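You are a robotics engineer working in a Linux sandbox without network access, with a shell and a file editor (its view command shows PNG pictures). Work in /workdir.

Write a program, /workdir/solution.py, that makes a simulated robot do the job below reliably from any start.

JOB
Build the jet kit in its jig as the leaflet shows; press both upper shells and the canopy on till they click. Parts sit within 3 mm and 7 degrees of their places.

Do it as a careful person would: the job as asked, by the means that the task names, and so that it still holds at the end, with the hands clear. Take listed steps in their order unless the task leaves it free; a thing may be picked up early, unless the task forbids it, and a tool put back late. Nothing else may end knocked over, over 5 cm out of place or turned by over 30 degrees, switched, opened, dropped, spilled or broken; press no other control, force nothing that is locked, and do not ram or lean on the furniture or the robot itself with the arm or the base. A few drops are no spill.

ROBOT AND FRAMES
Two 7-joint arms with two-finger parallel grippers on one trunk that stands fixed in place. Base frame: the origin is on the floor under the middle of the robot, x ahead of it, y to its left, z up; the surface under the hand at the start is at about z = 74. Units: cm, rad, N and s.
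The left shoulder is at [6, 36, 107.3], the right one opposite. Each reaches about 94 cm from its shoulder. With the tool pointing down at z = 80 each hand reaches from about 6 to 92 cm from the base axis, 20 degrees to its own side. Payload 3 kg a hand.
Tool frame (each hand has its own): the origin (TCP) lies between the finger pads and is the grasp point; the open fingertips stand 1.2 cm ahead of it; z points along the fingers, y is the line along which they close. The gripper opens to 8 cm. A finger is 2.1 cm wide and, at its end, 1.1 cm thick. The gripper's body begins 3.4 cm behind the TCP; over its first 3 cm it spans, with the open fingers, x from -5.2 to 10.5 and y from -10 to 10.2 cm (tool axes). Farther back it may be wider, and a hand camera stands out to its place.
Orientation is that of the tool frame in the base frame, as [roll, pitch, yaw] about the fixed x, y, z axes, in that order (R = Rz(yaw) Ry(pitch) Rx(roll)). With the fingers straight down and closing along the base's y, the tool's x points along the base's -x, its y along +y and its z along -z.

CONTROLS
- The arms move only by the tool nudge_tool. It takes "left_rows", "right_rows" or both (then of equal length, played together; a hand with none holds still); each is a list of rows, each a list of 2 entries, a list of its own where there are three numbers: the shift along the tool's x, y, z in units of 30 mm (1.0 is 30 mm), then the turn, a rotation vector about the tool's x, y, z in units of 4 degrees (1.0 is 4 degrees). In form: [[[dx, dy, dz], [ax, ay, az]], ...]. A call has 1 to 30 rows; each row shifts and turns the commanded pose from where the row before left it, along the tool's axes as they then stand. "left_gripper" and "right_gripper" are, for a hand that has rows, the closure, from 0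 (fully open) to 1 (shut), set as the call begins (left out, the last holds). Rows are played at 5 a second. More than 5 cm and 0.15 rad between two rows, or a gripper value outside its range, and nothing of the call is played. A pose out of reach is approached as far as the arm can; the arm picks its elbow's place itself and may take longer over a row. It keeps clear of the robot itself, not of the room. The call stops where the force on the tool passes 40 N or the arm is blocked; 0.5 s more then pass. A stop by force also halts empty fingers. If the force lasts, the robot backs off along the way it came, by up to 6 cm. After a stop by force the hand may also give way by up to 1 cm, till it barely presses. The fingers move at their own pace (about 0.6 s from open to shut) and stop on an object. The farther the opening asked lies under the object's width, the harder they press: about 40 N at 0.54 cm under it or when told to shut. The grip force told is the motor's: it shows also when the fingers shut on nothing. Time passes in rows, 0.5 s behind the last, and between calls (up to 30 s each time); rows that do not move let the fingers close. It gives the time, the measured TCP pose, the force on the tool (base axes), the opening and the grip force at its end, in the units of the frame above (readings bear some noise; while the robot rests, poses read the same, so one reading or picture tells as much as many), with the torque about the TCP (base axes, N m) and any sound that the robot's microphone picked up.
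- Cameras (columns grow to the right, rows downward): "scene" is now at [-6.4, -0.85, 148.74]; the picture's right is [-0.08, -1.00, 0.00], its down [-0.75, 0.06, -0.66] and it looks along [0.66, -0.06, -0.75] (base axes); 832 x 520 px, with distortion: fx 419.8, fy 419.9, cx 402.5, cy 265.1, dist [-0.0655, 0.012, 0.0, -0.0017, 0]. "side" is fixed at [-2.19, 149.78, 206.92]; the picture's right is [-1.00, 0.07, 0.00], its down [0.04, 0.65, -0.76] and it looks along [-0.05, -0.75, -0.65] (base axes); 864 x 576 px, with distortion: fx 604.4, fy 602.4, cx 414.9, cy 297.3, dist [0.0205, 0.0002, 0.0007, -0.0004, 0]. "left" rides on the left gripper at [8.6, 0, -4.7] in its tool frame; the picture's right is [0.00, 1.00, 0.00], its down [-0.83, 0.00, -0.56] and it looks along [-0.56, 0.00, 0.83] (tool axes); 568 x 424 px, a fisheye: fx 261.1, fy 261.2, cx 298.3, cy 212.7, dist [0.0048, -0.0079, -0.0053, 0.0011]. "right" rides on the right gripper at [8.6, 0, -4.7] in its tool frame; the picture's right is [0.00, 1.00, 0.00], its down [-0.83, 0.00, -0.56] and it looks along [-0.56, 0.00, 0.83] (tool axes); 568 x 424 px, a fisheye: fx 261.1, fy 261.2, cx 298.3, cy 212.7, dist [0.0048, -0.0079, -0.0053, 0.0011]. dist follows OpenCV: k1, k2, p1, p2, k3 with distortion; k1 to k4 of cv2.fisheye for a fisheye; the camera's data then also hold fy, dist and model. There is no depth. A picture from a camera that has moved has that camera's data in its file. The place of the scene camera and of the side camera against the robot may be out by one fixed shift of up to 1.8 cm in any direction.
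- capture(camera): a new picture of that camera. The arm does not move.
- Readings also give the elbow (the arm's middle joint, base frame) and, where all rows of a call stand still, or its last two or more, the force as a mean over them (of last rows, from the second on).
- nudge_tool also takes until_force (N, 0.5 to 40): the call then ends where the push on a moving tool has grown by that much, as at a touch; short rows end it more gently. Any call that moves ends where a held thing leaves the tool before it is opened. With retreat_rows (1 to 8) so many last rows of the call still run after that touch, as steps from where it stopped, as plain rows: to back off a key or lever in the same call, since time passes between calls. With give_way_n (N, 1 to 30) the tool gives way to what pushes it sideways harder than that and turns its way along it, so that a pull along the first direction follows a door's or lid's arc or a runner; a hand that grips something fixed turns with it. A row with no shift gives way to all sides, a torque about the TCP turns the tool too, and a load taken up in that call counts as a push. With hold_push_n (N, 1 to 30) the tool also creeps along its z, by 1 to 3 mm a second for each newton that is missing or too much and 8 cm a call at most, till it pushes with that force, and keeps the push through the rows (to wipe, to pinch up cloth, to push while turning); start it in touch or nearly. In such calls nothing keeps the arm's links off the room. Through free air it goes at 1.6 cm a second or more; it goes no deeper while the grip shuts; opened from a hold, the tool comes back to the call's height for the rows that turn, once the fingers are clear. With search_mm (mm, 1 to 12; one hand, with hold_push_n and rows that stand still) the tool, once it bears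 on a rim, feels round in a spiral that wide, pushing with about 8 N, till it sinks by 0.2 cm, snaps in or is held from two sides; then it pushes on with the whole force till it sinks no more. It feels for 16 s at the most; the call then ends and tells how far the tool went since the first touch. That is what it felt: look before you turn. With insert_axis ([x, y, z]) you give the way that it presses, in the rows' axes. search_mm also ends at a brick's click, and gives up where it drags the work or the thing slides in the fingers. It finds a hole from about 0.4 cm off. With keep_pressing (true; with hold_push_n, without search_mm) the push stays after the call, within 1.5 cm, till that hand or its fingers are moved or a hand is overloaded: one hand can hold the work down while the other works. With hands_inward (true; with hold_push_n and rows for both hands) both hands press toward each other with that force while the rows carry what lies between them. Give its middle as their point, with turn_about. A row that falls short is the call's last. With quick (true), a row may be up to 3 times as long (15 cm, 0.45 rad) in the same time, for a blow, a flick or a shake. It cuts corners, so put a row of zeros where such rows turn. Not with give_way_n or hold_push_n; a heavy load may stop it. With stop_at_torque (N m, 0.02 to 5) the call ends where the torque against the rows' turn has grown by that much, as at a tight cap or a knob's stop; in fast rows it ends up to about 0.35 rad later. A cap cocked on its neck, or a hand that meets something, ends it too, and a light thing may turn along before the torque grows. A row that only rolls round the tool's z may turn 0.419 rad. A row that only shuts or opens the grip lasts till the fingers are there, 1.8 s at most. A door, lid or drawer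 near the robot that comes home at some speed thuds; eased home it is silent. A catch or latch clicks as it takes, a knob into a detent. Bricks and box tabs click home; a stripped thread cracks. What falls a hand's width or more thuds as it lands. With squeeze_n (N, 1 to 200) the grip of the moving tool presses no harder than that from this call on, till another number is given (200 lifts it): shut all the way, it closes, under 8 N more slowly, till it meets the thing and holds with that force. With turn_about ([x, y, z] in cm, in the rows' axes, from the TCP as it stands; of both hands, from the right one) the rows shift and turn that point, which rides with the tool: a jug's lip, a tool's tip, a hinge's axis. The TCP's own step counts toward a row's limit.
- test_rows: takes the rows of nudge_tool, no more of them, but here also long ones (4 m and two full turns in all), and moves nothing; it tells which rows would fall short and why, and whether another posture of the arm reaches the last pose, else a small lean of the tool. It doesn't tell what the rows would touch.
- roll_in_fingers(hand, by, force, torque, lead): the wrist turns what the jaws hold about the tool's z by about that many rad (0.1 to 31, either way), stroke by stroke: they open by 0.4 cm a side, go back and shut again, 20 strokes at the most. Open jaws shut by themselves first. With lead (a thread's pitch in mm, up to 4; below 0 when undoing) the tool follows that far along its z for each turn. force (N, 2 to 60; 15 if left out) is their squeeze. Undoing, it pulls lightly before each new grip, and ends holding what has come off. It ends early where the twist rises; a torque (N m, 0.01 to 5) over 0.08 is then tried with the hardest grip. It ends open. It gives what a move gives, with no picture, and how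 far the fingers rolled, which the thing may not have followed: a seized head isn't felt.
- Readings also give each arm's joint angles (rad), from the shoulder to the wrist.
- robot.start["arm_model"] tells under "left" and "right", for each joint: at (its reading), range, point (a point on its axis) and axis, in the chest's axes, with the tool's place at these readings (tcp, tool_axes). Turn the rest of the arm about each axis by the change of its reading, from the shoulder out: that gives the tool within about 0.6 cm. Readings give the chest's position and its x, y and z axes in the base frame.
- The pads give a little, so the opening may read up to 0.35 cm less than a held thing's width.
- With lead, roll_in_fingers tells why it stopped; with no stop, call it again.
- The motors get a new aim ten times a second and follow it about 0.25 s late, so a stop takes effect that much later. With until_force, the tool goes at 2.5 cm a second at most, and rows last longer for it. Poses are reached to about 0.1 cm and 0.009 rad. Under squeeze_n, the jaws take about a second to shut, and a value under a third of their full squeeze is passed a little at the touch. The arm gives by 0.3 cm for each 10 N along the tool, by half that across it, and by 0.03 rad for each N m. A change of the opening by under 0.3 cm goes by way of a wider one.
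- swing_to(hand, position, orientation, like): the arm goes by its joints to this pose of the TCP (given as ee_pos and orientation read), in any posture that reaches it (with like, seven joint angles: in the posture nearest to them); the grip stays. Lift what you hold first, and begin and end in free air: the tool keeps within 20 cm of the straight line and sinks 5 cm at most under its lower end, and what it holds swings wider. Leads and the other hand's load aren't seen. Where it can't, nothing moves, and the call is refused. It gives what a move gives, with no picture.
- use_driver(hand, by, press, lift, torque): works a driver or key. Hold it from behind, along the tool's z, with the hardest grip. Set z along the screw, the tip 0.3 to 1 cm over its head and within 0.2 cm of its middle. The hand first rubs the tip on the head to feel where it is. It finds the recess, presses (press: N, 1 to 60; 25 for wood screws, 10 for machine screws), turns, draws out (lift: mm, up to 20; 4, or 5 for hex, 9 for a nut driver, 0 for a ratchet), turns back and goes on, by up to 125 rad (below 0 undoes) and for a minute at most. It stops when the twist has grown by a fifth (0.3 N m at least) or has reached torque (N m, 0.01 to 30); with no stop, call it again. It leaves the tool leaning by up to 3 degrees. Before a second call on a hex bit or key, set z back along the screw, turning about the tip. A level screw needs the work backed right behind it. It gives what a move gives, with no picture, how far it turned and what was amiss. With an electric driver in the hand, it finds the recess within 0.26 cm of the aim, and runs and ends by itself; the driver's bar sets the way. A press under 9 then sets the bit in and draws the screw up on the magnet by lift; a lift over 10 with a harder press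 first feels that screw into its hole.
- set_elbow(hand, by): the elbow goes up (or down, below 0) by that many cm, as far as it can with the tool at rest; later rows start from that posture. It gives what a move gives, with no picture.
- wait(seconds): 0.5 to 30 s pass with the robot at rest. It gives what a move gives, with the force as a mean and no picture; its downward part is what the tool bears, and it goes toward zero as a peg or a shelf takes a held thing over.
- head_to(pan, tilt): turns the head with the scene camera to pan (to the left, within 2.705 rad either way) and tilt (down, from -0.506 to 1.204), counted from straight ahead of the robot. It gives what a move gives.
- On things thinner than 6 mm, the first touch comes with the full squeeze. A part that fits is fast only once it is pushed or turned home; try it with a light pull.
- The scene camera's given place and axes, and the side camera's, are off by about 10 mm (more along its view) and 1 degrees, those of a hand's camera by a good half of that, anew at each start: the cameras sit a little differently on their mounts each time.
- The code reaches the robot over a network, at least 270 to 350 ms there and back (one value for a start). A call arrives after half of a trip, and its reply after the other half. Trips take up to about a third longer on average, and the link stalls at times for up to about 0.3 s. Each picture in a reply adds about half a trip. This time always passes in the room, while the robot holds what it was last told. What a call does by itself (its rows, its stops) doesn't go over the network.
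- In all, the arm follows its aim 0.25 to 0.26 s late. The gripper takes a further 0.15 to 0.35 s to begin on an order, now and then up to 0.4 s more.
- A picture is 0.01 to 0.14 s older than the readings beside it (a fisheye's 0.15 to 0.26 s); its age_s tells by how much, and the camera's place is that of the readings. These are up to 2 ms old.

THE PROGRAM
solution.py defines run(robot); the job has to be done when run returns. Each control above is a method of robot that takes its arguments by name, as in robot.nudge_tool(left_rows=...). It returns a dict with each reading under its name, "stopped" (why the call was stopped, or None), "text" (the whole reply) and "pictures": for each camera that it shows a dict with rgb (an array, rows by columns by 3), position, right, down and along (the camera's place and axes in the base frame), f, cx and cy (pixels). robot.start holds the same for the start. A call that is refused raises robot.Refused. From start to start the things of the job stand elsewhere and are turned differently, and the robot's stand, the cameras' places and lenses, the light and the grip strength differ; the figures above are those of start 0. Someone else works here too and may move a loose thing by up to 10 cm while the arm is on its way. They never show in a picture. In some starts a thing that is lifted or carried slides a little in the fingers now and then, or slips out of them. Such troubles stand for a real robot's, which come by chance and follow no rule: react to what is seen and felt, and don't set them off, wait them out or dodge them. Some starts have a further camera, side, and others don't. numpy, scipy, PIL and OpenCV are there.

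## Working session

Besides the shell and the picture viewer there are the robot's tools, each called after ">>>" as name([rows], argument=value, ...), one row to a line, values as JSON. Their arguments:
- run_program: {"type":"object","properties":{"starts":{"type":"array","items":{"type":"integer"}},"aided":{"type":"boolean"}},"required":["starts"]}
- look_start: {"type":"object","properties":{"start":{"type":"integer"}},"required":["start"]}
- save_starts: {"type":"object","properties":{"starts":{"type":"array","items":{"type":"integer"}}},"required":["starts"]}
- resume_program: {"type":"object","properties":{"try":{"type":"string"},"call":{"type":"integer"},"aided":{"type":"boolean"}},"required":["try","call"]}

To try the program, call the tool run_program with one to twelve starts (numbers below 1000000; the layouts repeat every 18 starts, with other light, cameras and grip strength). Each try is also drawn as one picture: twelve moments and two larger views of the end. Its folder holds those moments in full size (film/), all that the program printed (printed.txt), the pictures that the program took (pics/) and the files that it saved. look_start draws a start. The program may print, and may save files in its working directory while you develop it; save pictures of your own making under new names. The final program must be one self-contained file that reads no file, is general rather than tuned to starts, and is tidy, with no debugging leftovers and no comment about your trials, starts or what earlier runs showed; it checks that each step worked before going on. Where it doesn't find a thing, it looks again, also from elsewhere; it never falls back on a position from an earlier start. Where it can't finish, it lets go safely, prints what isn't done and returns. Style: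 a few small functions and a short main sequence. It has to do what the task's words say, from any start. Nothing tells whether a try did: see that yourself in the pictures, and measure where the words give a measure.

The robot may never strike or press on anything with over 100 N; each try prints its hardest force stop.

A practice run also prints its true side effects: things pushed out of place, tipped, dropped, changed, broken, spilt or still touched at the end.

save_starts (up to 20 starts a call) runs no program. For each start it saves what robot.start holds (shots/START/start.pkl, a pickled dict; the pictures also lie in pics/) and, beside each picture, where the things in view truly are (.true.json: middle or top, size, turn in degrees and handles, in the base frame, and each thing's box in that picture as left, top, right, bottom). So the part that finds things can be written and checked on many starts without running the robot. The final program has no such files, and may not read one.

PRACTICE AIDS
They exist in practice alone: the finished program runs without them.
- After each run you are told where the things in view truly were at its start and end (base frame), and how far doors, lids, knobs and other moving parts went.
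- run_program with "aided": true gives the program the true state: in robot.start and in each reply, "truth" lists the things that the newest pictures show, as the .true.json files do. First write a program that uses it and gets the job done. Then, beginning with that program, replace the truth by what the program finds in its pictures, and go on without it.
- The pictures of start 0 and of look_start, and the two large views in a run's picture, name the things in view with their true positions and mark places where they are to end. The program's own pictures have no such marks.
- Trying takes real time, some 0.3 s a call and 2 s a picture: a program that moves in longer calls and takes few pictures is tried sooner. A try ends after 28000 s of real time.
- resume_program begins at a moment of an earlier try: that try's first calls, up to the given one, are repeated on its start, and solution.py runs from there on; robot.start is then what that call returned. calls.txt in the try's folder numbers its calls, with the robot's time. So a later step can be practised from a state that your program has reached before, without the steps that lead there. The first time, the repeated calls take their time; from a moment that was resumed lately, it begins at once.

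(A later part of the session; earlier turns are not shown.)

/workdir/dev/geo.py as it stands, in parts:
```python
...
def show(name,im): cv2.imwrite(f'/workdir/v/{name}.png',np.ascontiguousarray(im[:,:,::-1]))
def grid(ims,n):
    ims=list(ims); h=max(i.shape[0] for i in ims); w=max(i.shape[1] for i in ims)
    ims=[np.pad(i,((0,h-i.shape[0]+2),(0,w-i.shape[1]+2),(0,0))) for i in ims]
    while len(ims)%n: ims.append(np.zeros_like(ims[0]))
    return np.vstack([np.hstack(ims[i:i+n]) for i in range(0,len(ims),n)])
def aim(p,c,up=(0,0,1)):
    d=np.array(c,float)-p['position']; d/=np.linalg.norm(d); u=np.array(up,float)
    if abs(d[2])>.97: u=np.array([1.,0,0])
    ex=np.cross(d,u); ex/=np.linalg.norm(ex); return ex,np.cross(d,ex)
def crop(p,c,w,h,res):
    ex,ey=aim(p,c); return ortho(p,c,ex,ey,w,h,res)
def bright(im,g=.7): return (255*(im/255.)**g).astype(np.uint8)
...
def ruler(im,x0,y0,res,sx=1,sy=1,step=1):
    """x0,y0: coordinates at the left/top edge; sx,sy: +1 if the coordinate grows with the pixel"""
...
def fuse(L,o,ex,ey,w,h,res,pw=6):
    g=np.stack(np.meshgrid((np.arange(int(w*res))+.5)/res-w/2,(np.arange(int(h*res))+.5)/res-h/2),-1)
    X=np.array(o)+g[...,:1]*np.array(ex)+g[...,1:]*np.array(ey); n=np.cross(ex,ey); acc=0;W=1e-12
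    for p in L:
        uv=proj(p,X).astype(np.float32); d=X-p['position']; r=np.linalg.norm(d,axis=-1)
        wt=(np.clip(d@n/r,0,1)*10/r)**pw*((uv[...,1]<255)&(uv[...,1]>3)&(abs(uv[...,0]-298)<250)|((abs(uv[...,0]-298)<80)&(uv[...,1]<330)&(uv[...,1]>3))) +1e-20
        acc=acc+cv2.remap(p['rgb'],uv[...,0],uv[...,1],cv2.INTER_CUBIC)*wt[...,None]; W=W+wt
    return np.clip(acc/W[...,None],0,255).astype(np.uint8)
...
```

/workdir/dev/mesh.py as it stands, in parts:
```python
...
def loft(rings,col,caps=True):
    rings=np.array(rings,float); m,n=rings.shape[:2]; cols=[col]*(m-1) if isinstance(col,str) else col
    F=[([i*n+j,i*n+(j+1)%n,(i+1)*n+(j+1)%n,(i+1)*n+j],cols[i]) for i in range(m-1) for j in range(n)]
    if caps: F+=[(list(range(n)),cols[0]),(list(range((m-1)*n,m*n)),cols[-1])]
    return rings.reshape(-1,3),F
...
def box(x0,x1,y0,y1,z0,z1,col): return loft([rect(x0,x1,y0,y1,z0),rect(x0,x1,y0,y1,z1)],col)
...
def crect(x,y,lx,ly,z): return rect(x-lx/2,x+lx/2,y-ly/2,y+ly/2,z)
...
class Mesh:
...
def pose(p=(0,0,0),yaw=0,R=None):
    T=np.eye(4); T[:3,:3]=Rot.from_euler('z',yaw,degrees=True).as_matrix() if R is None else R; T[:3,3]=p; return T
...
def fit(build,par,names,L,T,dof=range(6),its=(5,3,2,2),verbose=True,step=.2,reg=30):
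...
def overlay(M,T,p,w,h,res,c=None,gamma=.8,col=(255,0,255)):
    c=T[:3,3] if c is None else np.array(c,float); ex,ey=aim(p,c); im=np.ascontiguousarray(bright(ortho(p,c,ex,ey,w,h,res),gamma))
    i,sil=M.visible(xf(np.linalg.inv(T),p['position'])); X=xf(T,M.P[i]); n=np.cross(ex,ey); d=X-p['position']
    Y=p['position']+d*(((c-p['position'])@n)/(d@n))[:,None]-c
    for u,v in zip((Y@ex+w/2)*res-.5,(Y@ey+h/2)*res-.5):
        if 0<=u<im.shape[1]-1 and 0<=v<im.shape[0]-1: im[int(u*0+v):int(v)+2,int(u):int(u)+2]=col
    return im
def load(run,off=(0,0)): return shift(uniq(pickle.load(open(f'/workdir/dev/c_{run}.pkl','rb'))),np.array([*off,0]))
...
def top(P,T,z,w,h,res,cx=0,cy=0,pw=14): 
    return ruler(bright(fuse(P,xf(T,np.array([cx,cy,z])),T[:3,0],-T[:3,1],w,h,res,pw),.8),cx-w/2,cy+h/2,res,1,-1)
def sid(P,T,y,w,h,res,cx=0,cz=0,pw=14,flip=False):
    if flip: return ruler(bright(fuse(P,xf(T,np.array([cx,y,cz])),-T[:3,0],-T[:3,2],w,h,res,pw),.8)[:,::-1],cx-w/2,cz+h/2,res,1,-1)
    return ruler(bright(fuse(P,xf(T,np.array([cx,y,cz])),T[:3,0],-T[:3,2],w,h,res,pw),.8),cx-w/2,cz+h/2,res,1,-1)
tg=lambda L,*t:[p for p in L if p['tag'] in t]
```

View /workdir/v/a.png

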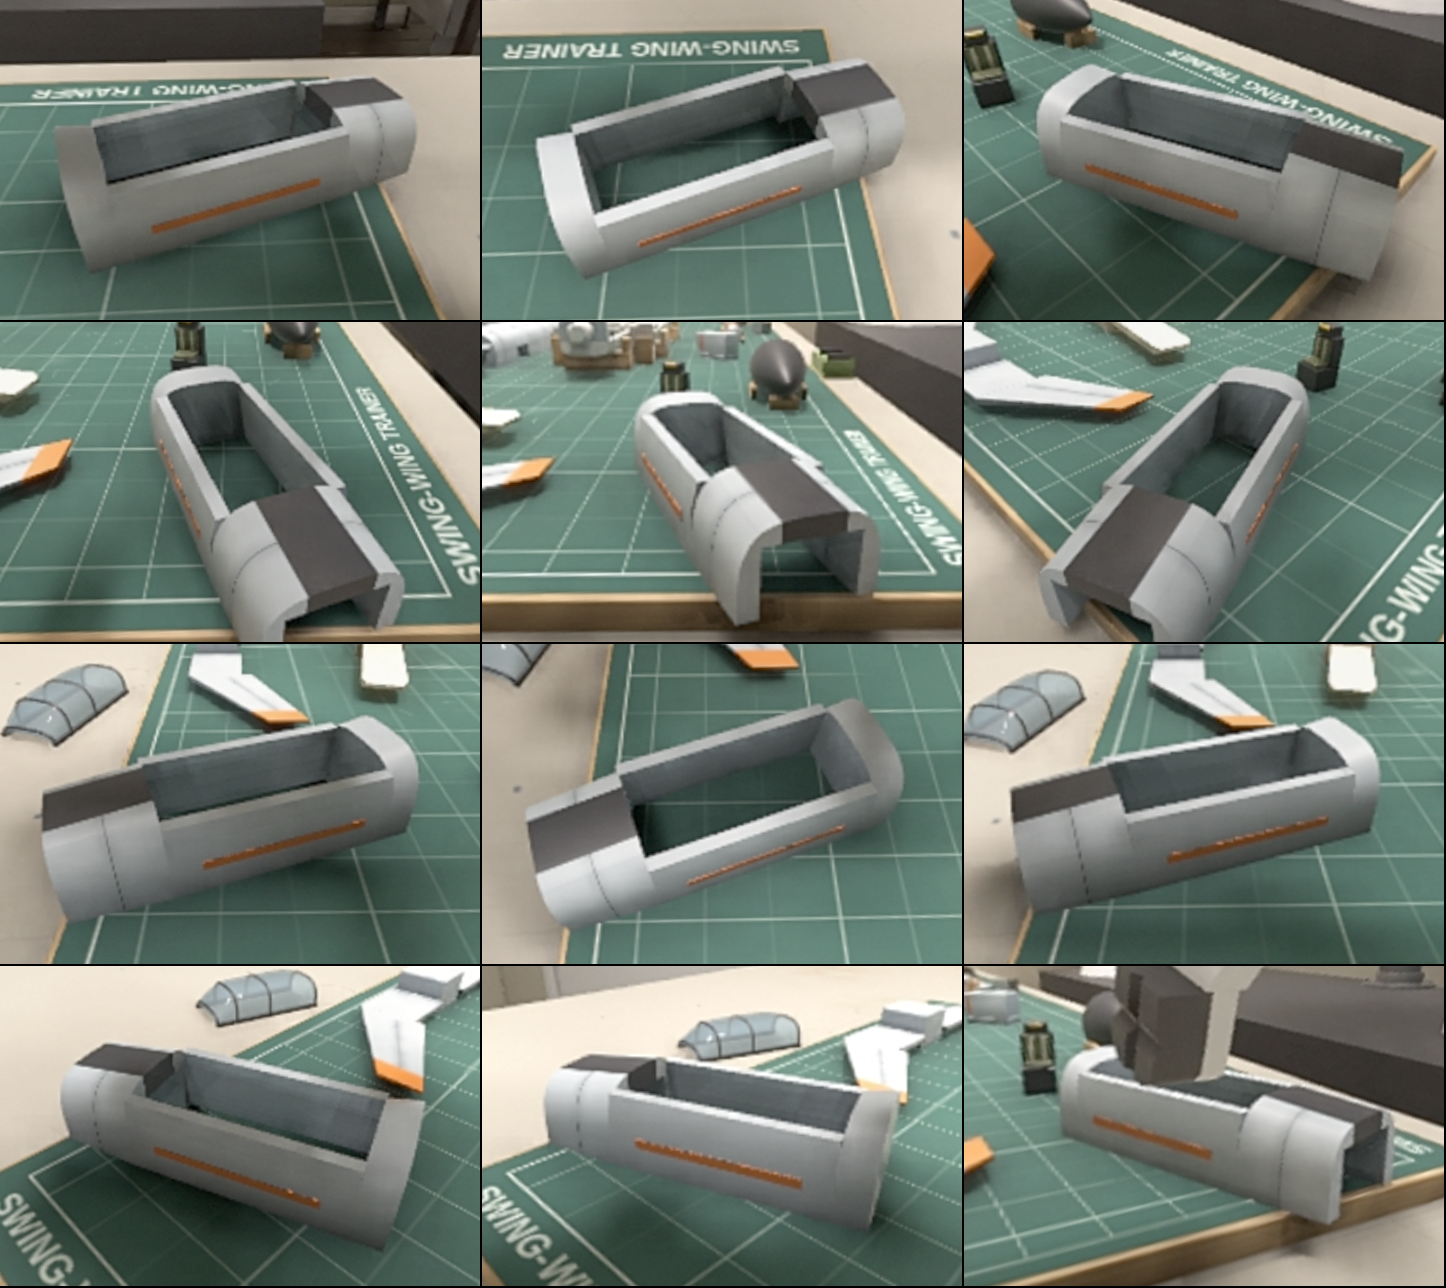

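View /workdir/v/b.png

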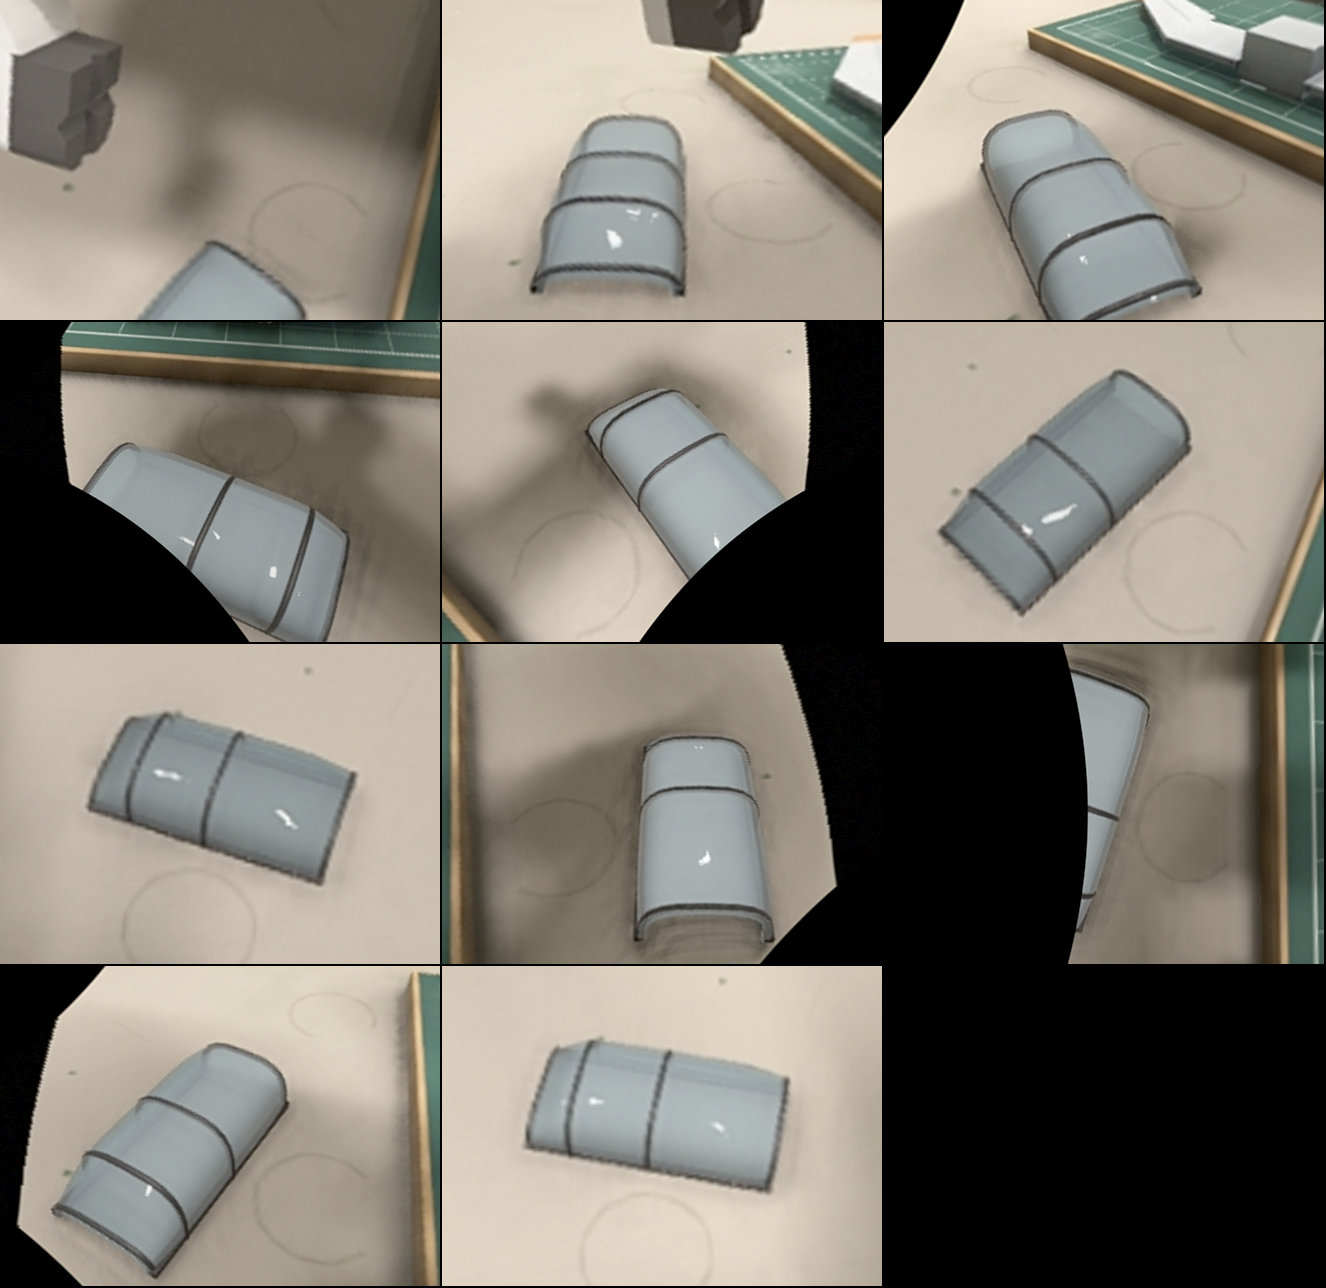

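```bash
cd /workdir/dev; cat > /tmp/a.py <<'E'
import sys; sys.path.insert(0,'/workdir/dev')
from mesh import *
L=load('007_start10')
P=tg(L,'front')
def px(i,c,w,h,res,u,v):
    p=L[i]; ex,ey=aim(p,c); X=np.array(c)+((u%(w*res+2)+.5)/res-w/2)*ex+((v%(h*res+2)+.5)/res-h/2)*ey
    return X
c=[36,42.3,76]
def B(i,u,v,z):
    X=px(i,c,15,10,32,u,v); o=L[i]['position']; return o+(X-o)*(z-o[2])/(X[2]-o[2])
a=B(61,72,920,75); b=B(61,408,830,75); print(a,b,np.linalg.norm(a-b),np.degrees(np.arctan2(*(b-a)[1::-1])))
a2=B(55,92,270,75); b2=B(55,410,172,75); print(a2,b2,np.linalg.norm(a2-b2),np.degrees(np.arctan2(*(a2-b2)[1::-1])))
ctr=(a+b+a2+b2)/4; d=(b-a+a2-b2); yaw=np.degrees(np.arctan2(d[1],d[0])); print(ctr,yaw)
T=pose(ctr,yaw)
ims=[top(P,T,2.4,14,6,50),top(P,T,2.9,14,6,50),sid([L[63],L[65]],T,-1.9,14,4.5,50,cz=1.5),sid([L[55]],T,1.9,14,4.5,50,cz=1.5,flip=True)]
c=[52,52,75.5]
def B(i,u,v,z):
    X=px(i,c,11,8,40,u,v); o=L[i]['position']; return o+(X-o)*(z-o[2])/(X[2]-o[2])
q=[B(76,941,533,74),B(76,1021,612,74),B(76,1188,448,74),B(78,90,807,74),B(78,322,882,74),B(79,636,940,74),B(79,772,940,74)]; print(np.array(q))
ctr=(q[0]+q[1]+q[5]+q[6])/4; d=q[5]+q[6]-q[0]-q[1]; yaw=np.degrees(np.arctan2(d[1],d[0])); print(ctr,yaw)
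T=pose(ctr,yaw)
ims+=[top([L[76]],T,0,14,5,50),sid([L[63],L[65]],T,0,14,4.5,50,cz=1.5)]
show('a',grid(ims,2))
E
python3 /tmp/a.py
```

```text
[32.445 46.679 75.   ] [35.819 36.823 75.   ] 10.417417113322093 -71.10404478063714
[39.235 38.272 75.   ] [35.681 48.091 75.   ] 10.44236459429483 -70.1037706964596
[35.795 42.466 75.   ] -70.60330957906477
[[49.411 55.543 74.   ]
 [48.482 52.589 74.   ]
 [54.682 50.634 74.   ]
 [48.456 52.632 74.   ]
 [54.691 50.647 74.   ]
 [54.606 50.582 74.   ]
 [55.531 53.596 74.   ]]
[52.007 53.077 74.   ] -17.89519380959326
```

View /workdir/v/a.png

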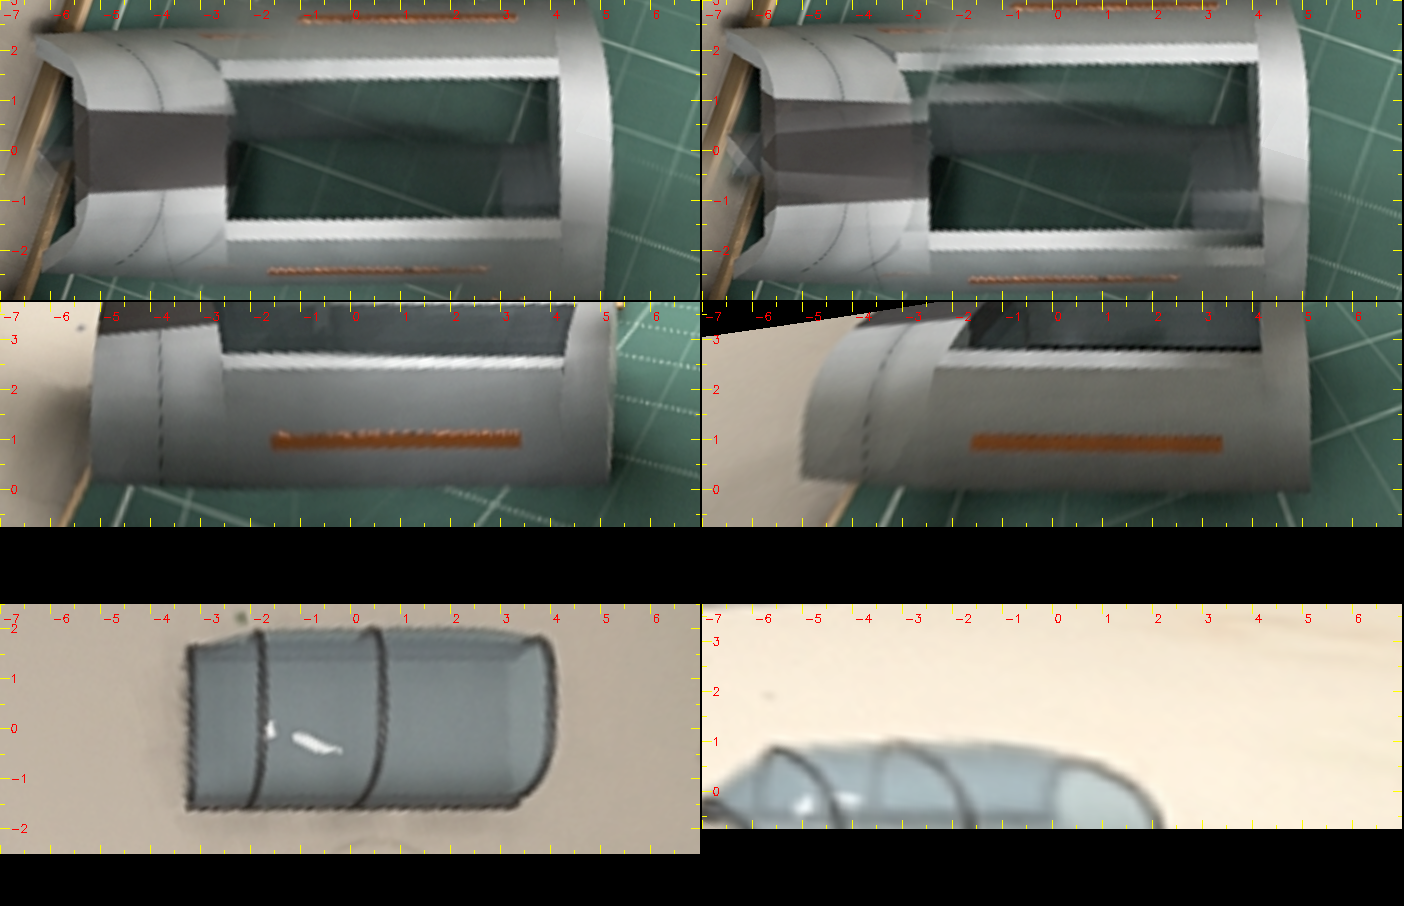

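```bash
cd /workdir/dev; cat > m_shell.py <<'E'
from mesh import *
def sarch(x,w,h,e,t0=0,t1=1,n=9,s=1):
    a=np.linspace(t0,t1,n)*np.pi/2; return [(x,s*w*abs(np.cos(t))**e,h*abs(np.sin(t))**e) for t in a]
def front(q):
    P=[]; e=q['e']
    def upto(w,h,y): return np.arccos((y/w)**(1/e))/np.pi*2
    for s in(-1,1):
        P.append(loft([sarch(x,w,h,e,0,upto(w,h,p),7,s)+[(x,s*p,h-.4),(x,s*(w-q['t']),h-.5),(x,s*(w-q['t']),0)] for x,w,h,p in((q['x0'],q['w0'],q['h0'],q['p0']),(q['xm'],q['wm'],q['hm'],(q['p0']+q['p1'])/2),(q['x1'],q['w1'],q['h1'],q['p1']))],'g'))
        P.append(loft([[(x,s*y,z) for y,z in((w,0),(w-.01,1),(w-.05,1.8),(q['so'],q['sz']),(q['si'],q['sz']),(q['si'],0))] for x,w in((q['x1'],q['w1']),(q['x2'],q['w2']))],'g'))
        P.append(box(q['s0'],q['s1'],s*(q['w2']-.05),s*(q['w2']+.01),q['z0'],q['z1'],'r'))
    P.append(loft([[(x,y,z) for y,z in((-p,h-.4),(-p,h*(1-(p/w)**(2/e))**(e/2)),(0,h),(p,h*(1-(p/w)**(2/e))**(e/2)),(p,h-.4))] for x,w,h,p in((q['x0'],q['w0'],q['h0'],q['p0']),(q['x1'],q['w1'],q['h1'],q['p1']))],'k'))
    P.append(loft([sarch(x,q['w2'],h,e)+sarch(x,q['w2'],h,e,s=-1)[-2::-1] for x,h in((q['x2'],q['h2']),(q['x3'],q['h3']))],'g'))
    return P
F0=dict(e=.5,x0=-5.2,xm=-3.8,x1=-2.5,x2=4.15,x3=5.2,w0=1.72,wm=1.85,w1=1.92,w2=1.93,h0=2.4,hm=2.6,h1=2.75,h2=3,h3=3,p0=.8,p1=.8,t=.4,so=1.75,si=1.4,sz=2.42,s0=-1.6,s1=3.4,z0=.8,z1=1.1)
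def canopy(q):
    def ring(x,h,g=0): return sarch(x,q['w']+g,h+g,q['e'],n=7)+sarch(x,q['w']+g,h+g,q['e'],n=7,s=-1)[-2::-1]
    d=q['d']; X=[q['x0'],q['x0']+d,q['x1']-d/2,q['x1']+d/2,q['x2']-d/2,q['x2']+d/2,q['xm'],q['x3']-d,q['x3']]
    H=[q[k] for k in('h0','h0','h1','h1','h2','h2','hm','h3','h3')]
    P=[loft([ring(x,h) for x,h in zip(X,H)],list('kakakaak'))]
    P+=[box(q['x0'],q['x3'],s*(q['w']-.05),s*(q['w']+.02),0,q['sz'],'k') for s in(-1,1)]
    return P
C0=dict(w=1.55,e=.55,d=.13,x0=-3.27,x1=-2.1,x2=0,xm=1.8,x3=3.27,h0=.55,h1=1.4,h2=1.7,hm=1.6,h3=1.2,sz=.15)
E
cat > /tmp/a.py <<'E'
import sys; sys.path.insert(0,'/workdir/dev')
from m_shell import *
L=load('007_start10')
P=tg(L,'front')+[L[72],L[73]]
T=pose([35.795,42.466,75],-70.6)
q,T=fit(front,F0,[k for k in F0 if k not in('x0',)],P,T,dof=[0,1,5],its=(4,3,2,2))
M=Mesh(front(q),.12)
ims=[overlay(M,T,P[i],14,9,33,T[:3,3]+[0,0,1.2]) for i in(0,1,4,5,7,10)]
P=[L[i] for i in (71,72,73,76,78,79,80,82,83,84,85,86,87,94,63,64,65,61)]
T2=pose([52.007,53.077,74],-17.9)
q2,T2=fit(canopy,C0,[k for k in C0 if k not in('x0','d','sz')],P,T2,dof=[0,1,5],its=(5,4,3,2,2))
M=Mesh(canopy(q2),.2)
ims+=[overlay(M,T2,P[i],14*.6,9*.6,55,T2[:3,3]+[0,0,.7]) for i in(0,1,4,8,10,12)]
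show('a',grid(ims,3)); pickle.dump(dict(front=(q,T),canopy=(q2,T2)),open('shell.pkl','wb'))
L=load('008_start12',(-10,5))
show('b',grid([bright(crop(p,[75.8,-9,76.5],24,14,29)) for p in tg(L,'rear')],2))
E
python3 /tmp/a.py
```

```text
sup 0.61 pos [35.805 42.458 75.   ] rpy [  0.    0.  -70.2]
e=0.53, xm=-3.79?, x1=-2.51, x2=4.19, x3=5.14, w0=1.80, wm=1.85?, w1=1.92, w2=1.93, h0=2.36, hm=2.49?, h1=2.63, h2=2.60, h3=2.82, p0=0.80, p1=0.80, t=0.55, so=1.77, si=1.37, sz=2.33, s0=-1.60, s1=3.40, z0=0.83, z1=1.10
sup 0.56 pos [51.996 53.05  74.   ] rpy [  0.    0.  -17.9]
w=1.57, e=0.57, x1=-2.05, x2=0.06, xm=2.26?, x3=3.32, h0=0.71, h1=1.68, h2=1.82, hm=1.80?, h3=1.39
```

View /workdir/v/a.png

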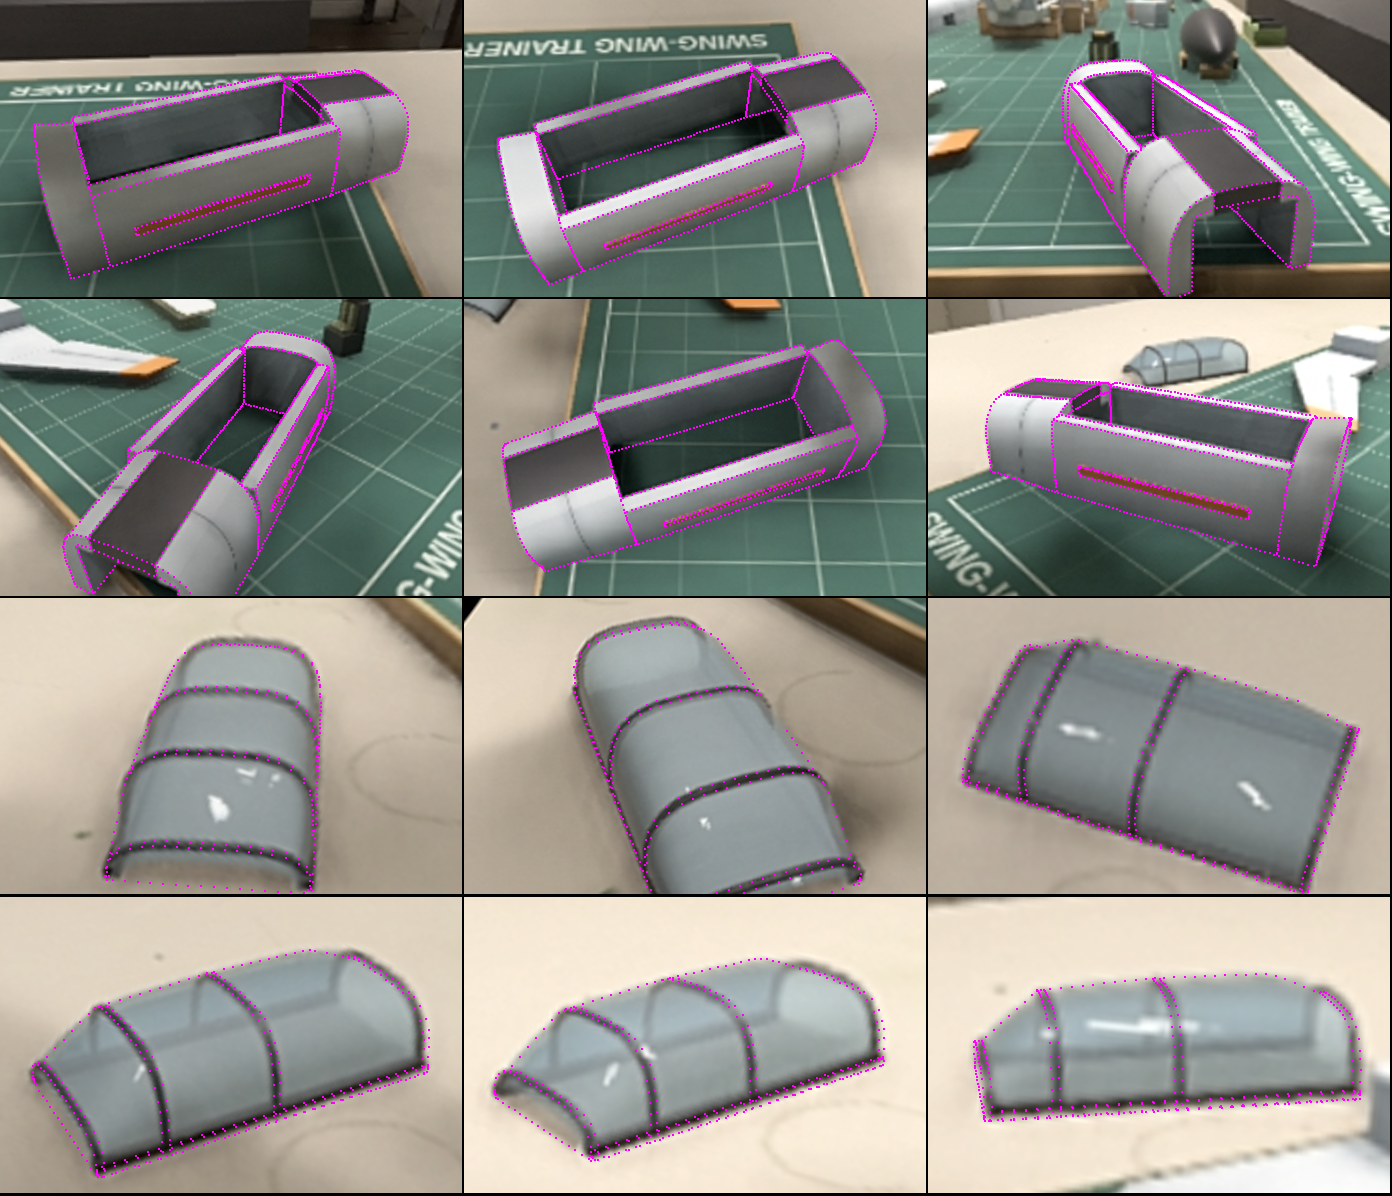

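View /workdir/v/b.png

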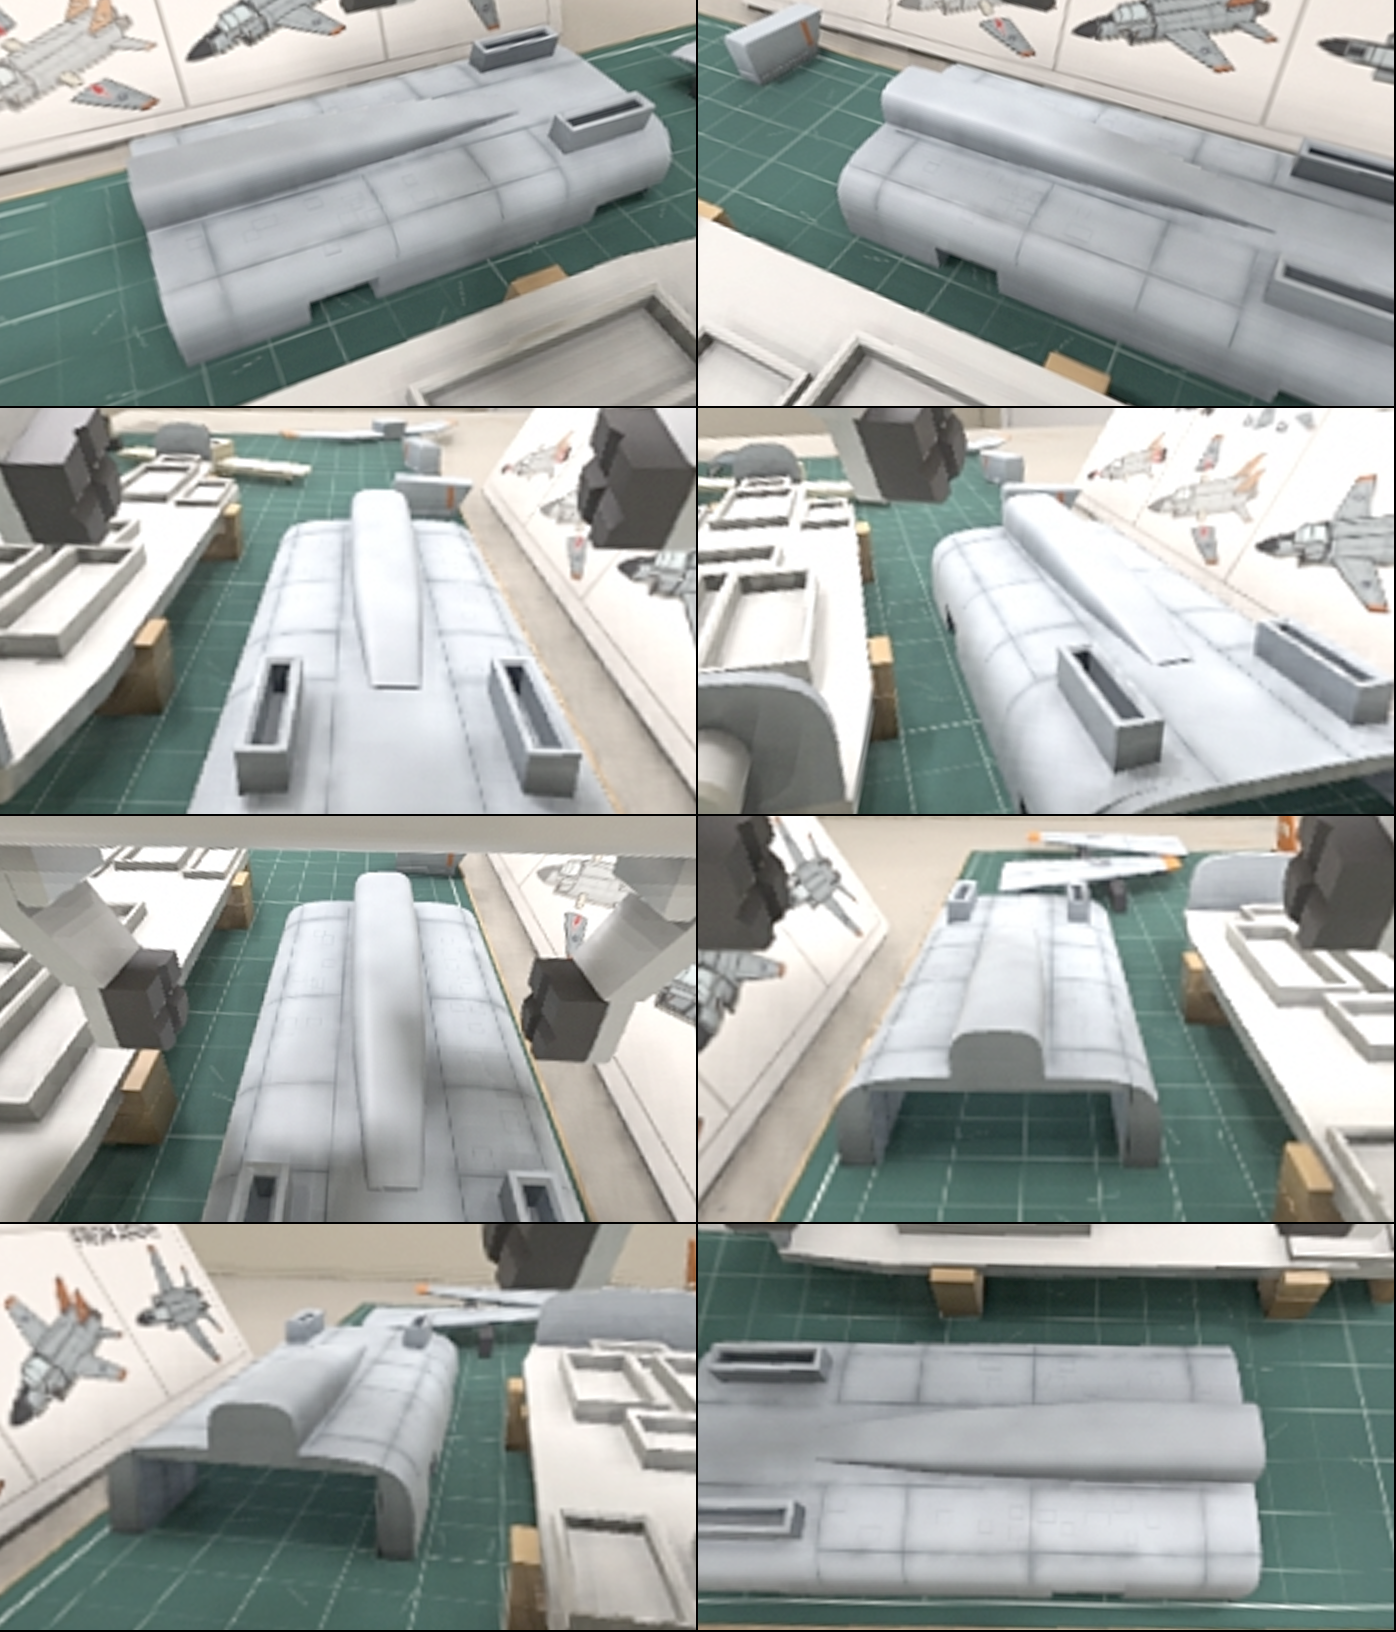

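```bash
cd /workdir/dev; cat > /tmp/a.py <<'E'
import sys; sys.path.insert(0,'/workdir/dev')
from m_shell import *
L=load('008_start12',(-10,5)); P=tg(L,'rear')
T=pose([75.8,-9,75],-90)
def fr(P,T,x,w,h,res,cz,s=1): return ruler(bright(fuse(P,xf(T,np.array([x,0,cz])),-s*T[:3,1],-T[:3,2],w,h,res,14),.8)[:,::-s],-w/2,cz+h/2,res,1,-1)
ims=[top(P,T,0,24,11,29),top(P,T,2.8,24,11,29),top(P,T,3.7,24,11,29),sid(P[:2],T,-4.3,24,6,29,cz=2)]
show('a',grid(ims,2))
for i,uv in ((5,(839-698,1162-816)),(5,(1161-698,1162-816)),(0,(188,365)),(6,(413,1558-1224)),(6,(110,1528-1224)),(0,(312,322)),(0,(380,299)),(0,(596,220))):
    p=P[i]; c=np.array([75.8,-9,76.5]); ex,ey=aim(p,c); X=c+((uv[0]+.5)/29-12)*ex+((uv[1]+.5)/29-7)*ey; o=p['position']; print(o+(X-o)*(75-o[2])/(X[2]-o[2]))
E
python3 /tmp/a.py
```

```text
[81.409 -2.826 75.   ]
[72.621 -2.864 75.   ]
[72.815 -2.613 75.   ]
[72.771 -2.9   75.   ]
[81.534 -2.913 75.   ]
[72.751 -6.511 75.   ]
[72.692 -8.857 75.   ]
[ 72.705 -17.74   75.   ]
```

View /workdir/v/a.png

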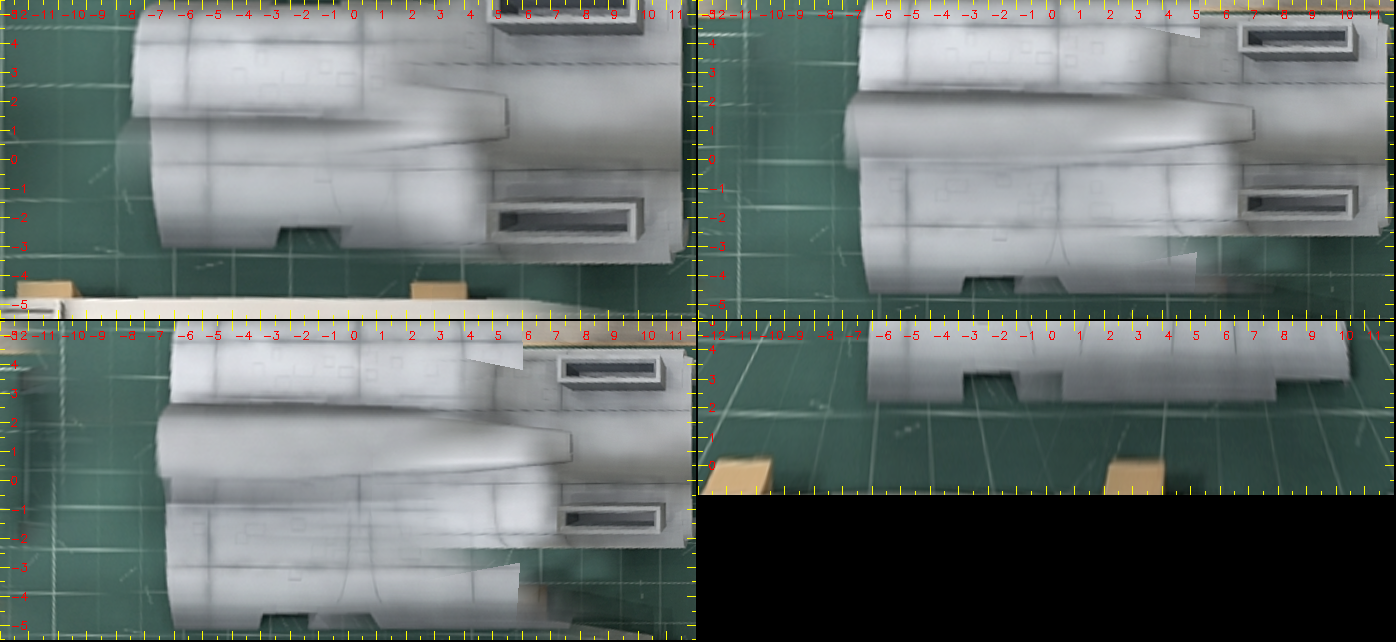

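```bash
cd /workdir/dev; cat >> m_shell.py <<'E'
def rear(q):
    P=[]; e=q['e']; l=q['l']
    W=lambda x:np.interp(x,[0,q['xk'],l],[q['w0'],q['w0'],q['w1']]); H=lambda x:np.interp(x,[0,q['xk'],l],[q['h0'],q['hk'],q['h1']])
    zn=1.5
    def ring(x):
        w,h=W(x),H(x); t0=np.arcsin((zn/h)**(1/e))/np.pi*2
        a=sarch(x,w,h,e,t0,1,6); b=sarch(x,w,h,e,t0,1,6,-1)[-2::-1]
        return a+b+[(x,q['t']-w,zn),(x,q['t']-w,q['hi']),(x,w-q['t'],q['hi']),(x,w-q['t'],zn)]
    P.append(loft([ring(x) for x in(0,q['xk'],l)],'g'))
    for s in(-1,1):
        for a,b,z in((0,q['n0'],0),(q['n0'],q['n1'],q['nz']),(q['n1'],q['n2'],0),(q['n2'],l,q['tz'])):
            P.append(loft([[(x,s*W(x),z),(x,s*(W(x)-.05),zn),(x,s*(W(x)-q['t']),zn),(x,s*(W(x)-q['t']),z)] for x in(a,b)],'g'))
        R=lambda lx,ly,z:np.array(crect(q['fx'],s*(q['fy']+q['cant']*(z-q['fh'])),lx,ly,z))
        P.append(loft([R(q['fl'],q['fw'],2.4),R(q['fl'],q['fw'],q['fh']),R(q['il'],q['iw'],q['fh']),R(q['il'],q['iw'],2.8)],'g',False))
    def sp(x,w,h): return [(a,b,c+2.6) for a,b,c in sarch(x,w,h-2.6,q['se'],n=6)+sarch(x,w,h-2.6,q['se'],n=6,s=-1)[-2::-1]]
    P.append(loft([sp(q['sx0'],q['sw0'],q['sh0']),sp(3,q['sw1'],q['sh1']),sp(6,q['sw2'],q['sh2']),sp(9.5,q['sw3'],q['sh3']),sp(q['sx4'],q['sw4'],q['sh4'])],'g'))
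    return P
R0=dict(e=.4,l=18.1,xk=14.5,w0=4.35,w1=3.85,h0=2.8,hk=2.8,h1=2.65,t=.9,hi=2.35,n0=3.7,n1=6.05,nz=1.4,n2=14.9,tz=.9,fx=14.95,fy=2.7,fl=3.6,fw=.85,il=3.15,iw=.45,fh=3.6,cant=0,se=.5,
  sx0=0,sw0=1.15,sh0=4.1,sw1=1.15,sh1=4.1,sw2=1.1,sh2=3.9,sw3=1,sh3=3.5,sx4=13.3,sw4=.6,sh4=2.9)
E
cat > /tmp/a.py <<'E'
import sys; sys.path.insert(0,'/workdir/dev')
from m_shell import *
L=load('008_start12',(-10,5)); P=tg(L,'rear')+[L[15],L[17],L[18]]
T=pose([77.05,-2.85,75],-90)
q,T=fit(rear,R0,list(R0),P,T,dof=[0,1,5],its=(6,5,4,3,2,2))
M=Mesh(rear(q),.15); c=xf(T,np.array([9,0,2]))
show('a',grid([overlay(M,T,P[i],22,12,31,c) for i in (0,1,2,3,5,6,7,9)],2))
d=pickle.load(open('shell.pkl','rb')); d['rear']=(q,T); pickle.dump(d,open('shell.pkl','wb'))
E
python3 /tmp/a.py
```

```text
sup 0.46 pos [77.013 -2.578 75.   ] rpy [  0.    0.  -89.9]
e=0.37, l=18.15, xk=15.60?, w0=4.29, w1=4.32, h0=2.80, hk=2.77?, h1=2.44, t=1.01, hi=2.41, n0=3.87?, n1=6.15?, nz=1.23?, n2=14.81?, tz=0.90, fx=15.28, fy=2.62, fl=3.40, fw=0.69, il=3.37, iw=0.47, fh=3.61, cant=0.01, se=0.54?, sx0=-0.01, sw0=1.22, sh0=4.14, sw1=1.28?, sh1=4.12?, sw2=1.36, sh2=3.87?, sw3=1.00, sh3=3.71?, sx4=13.61?, sw4=0.53, sh4=2.96?
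```

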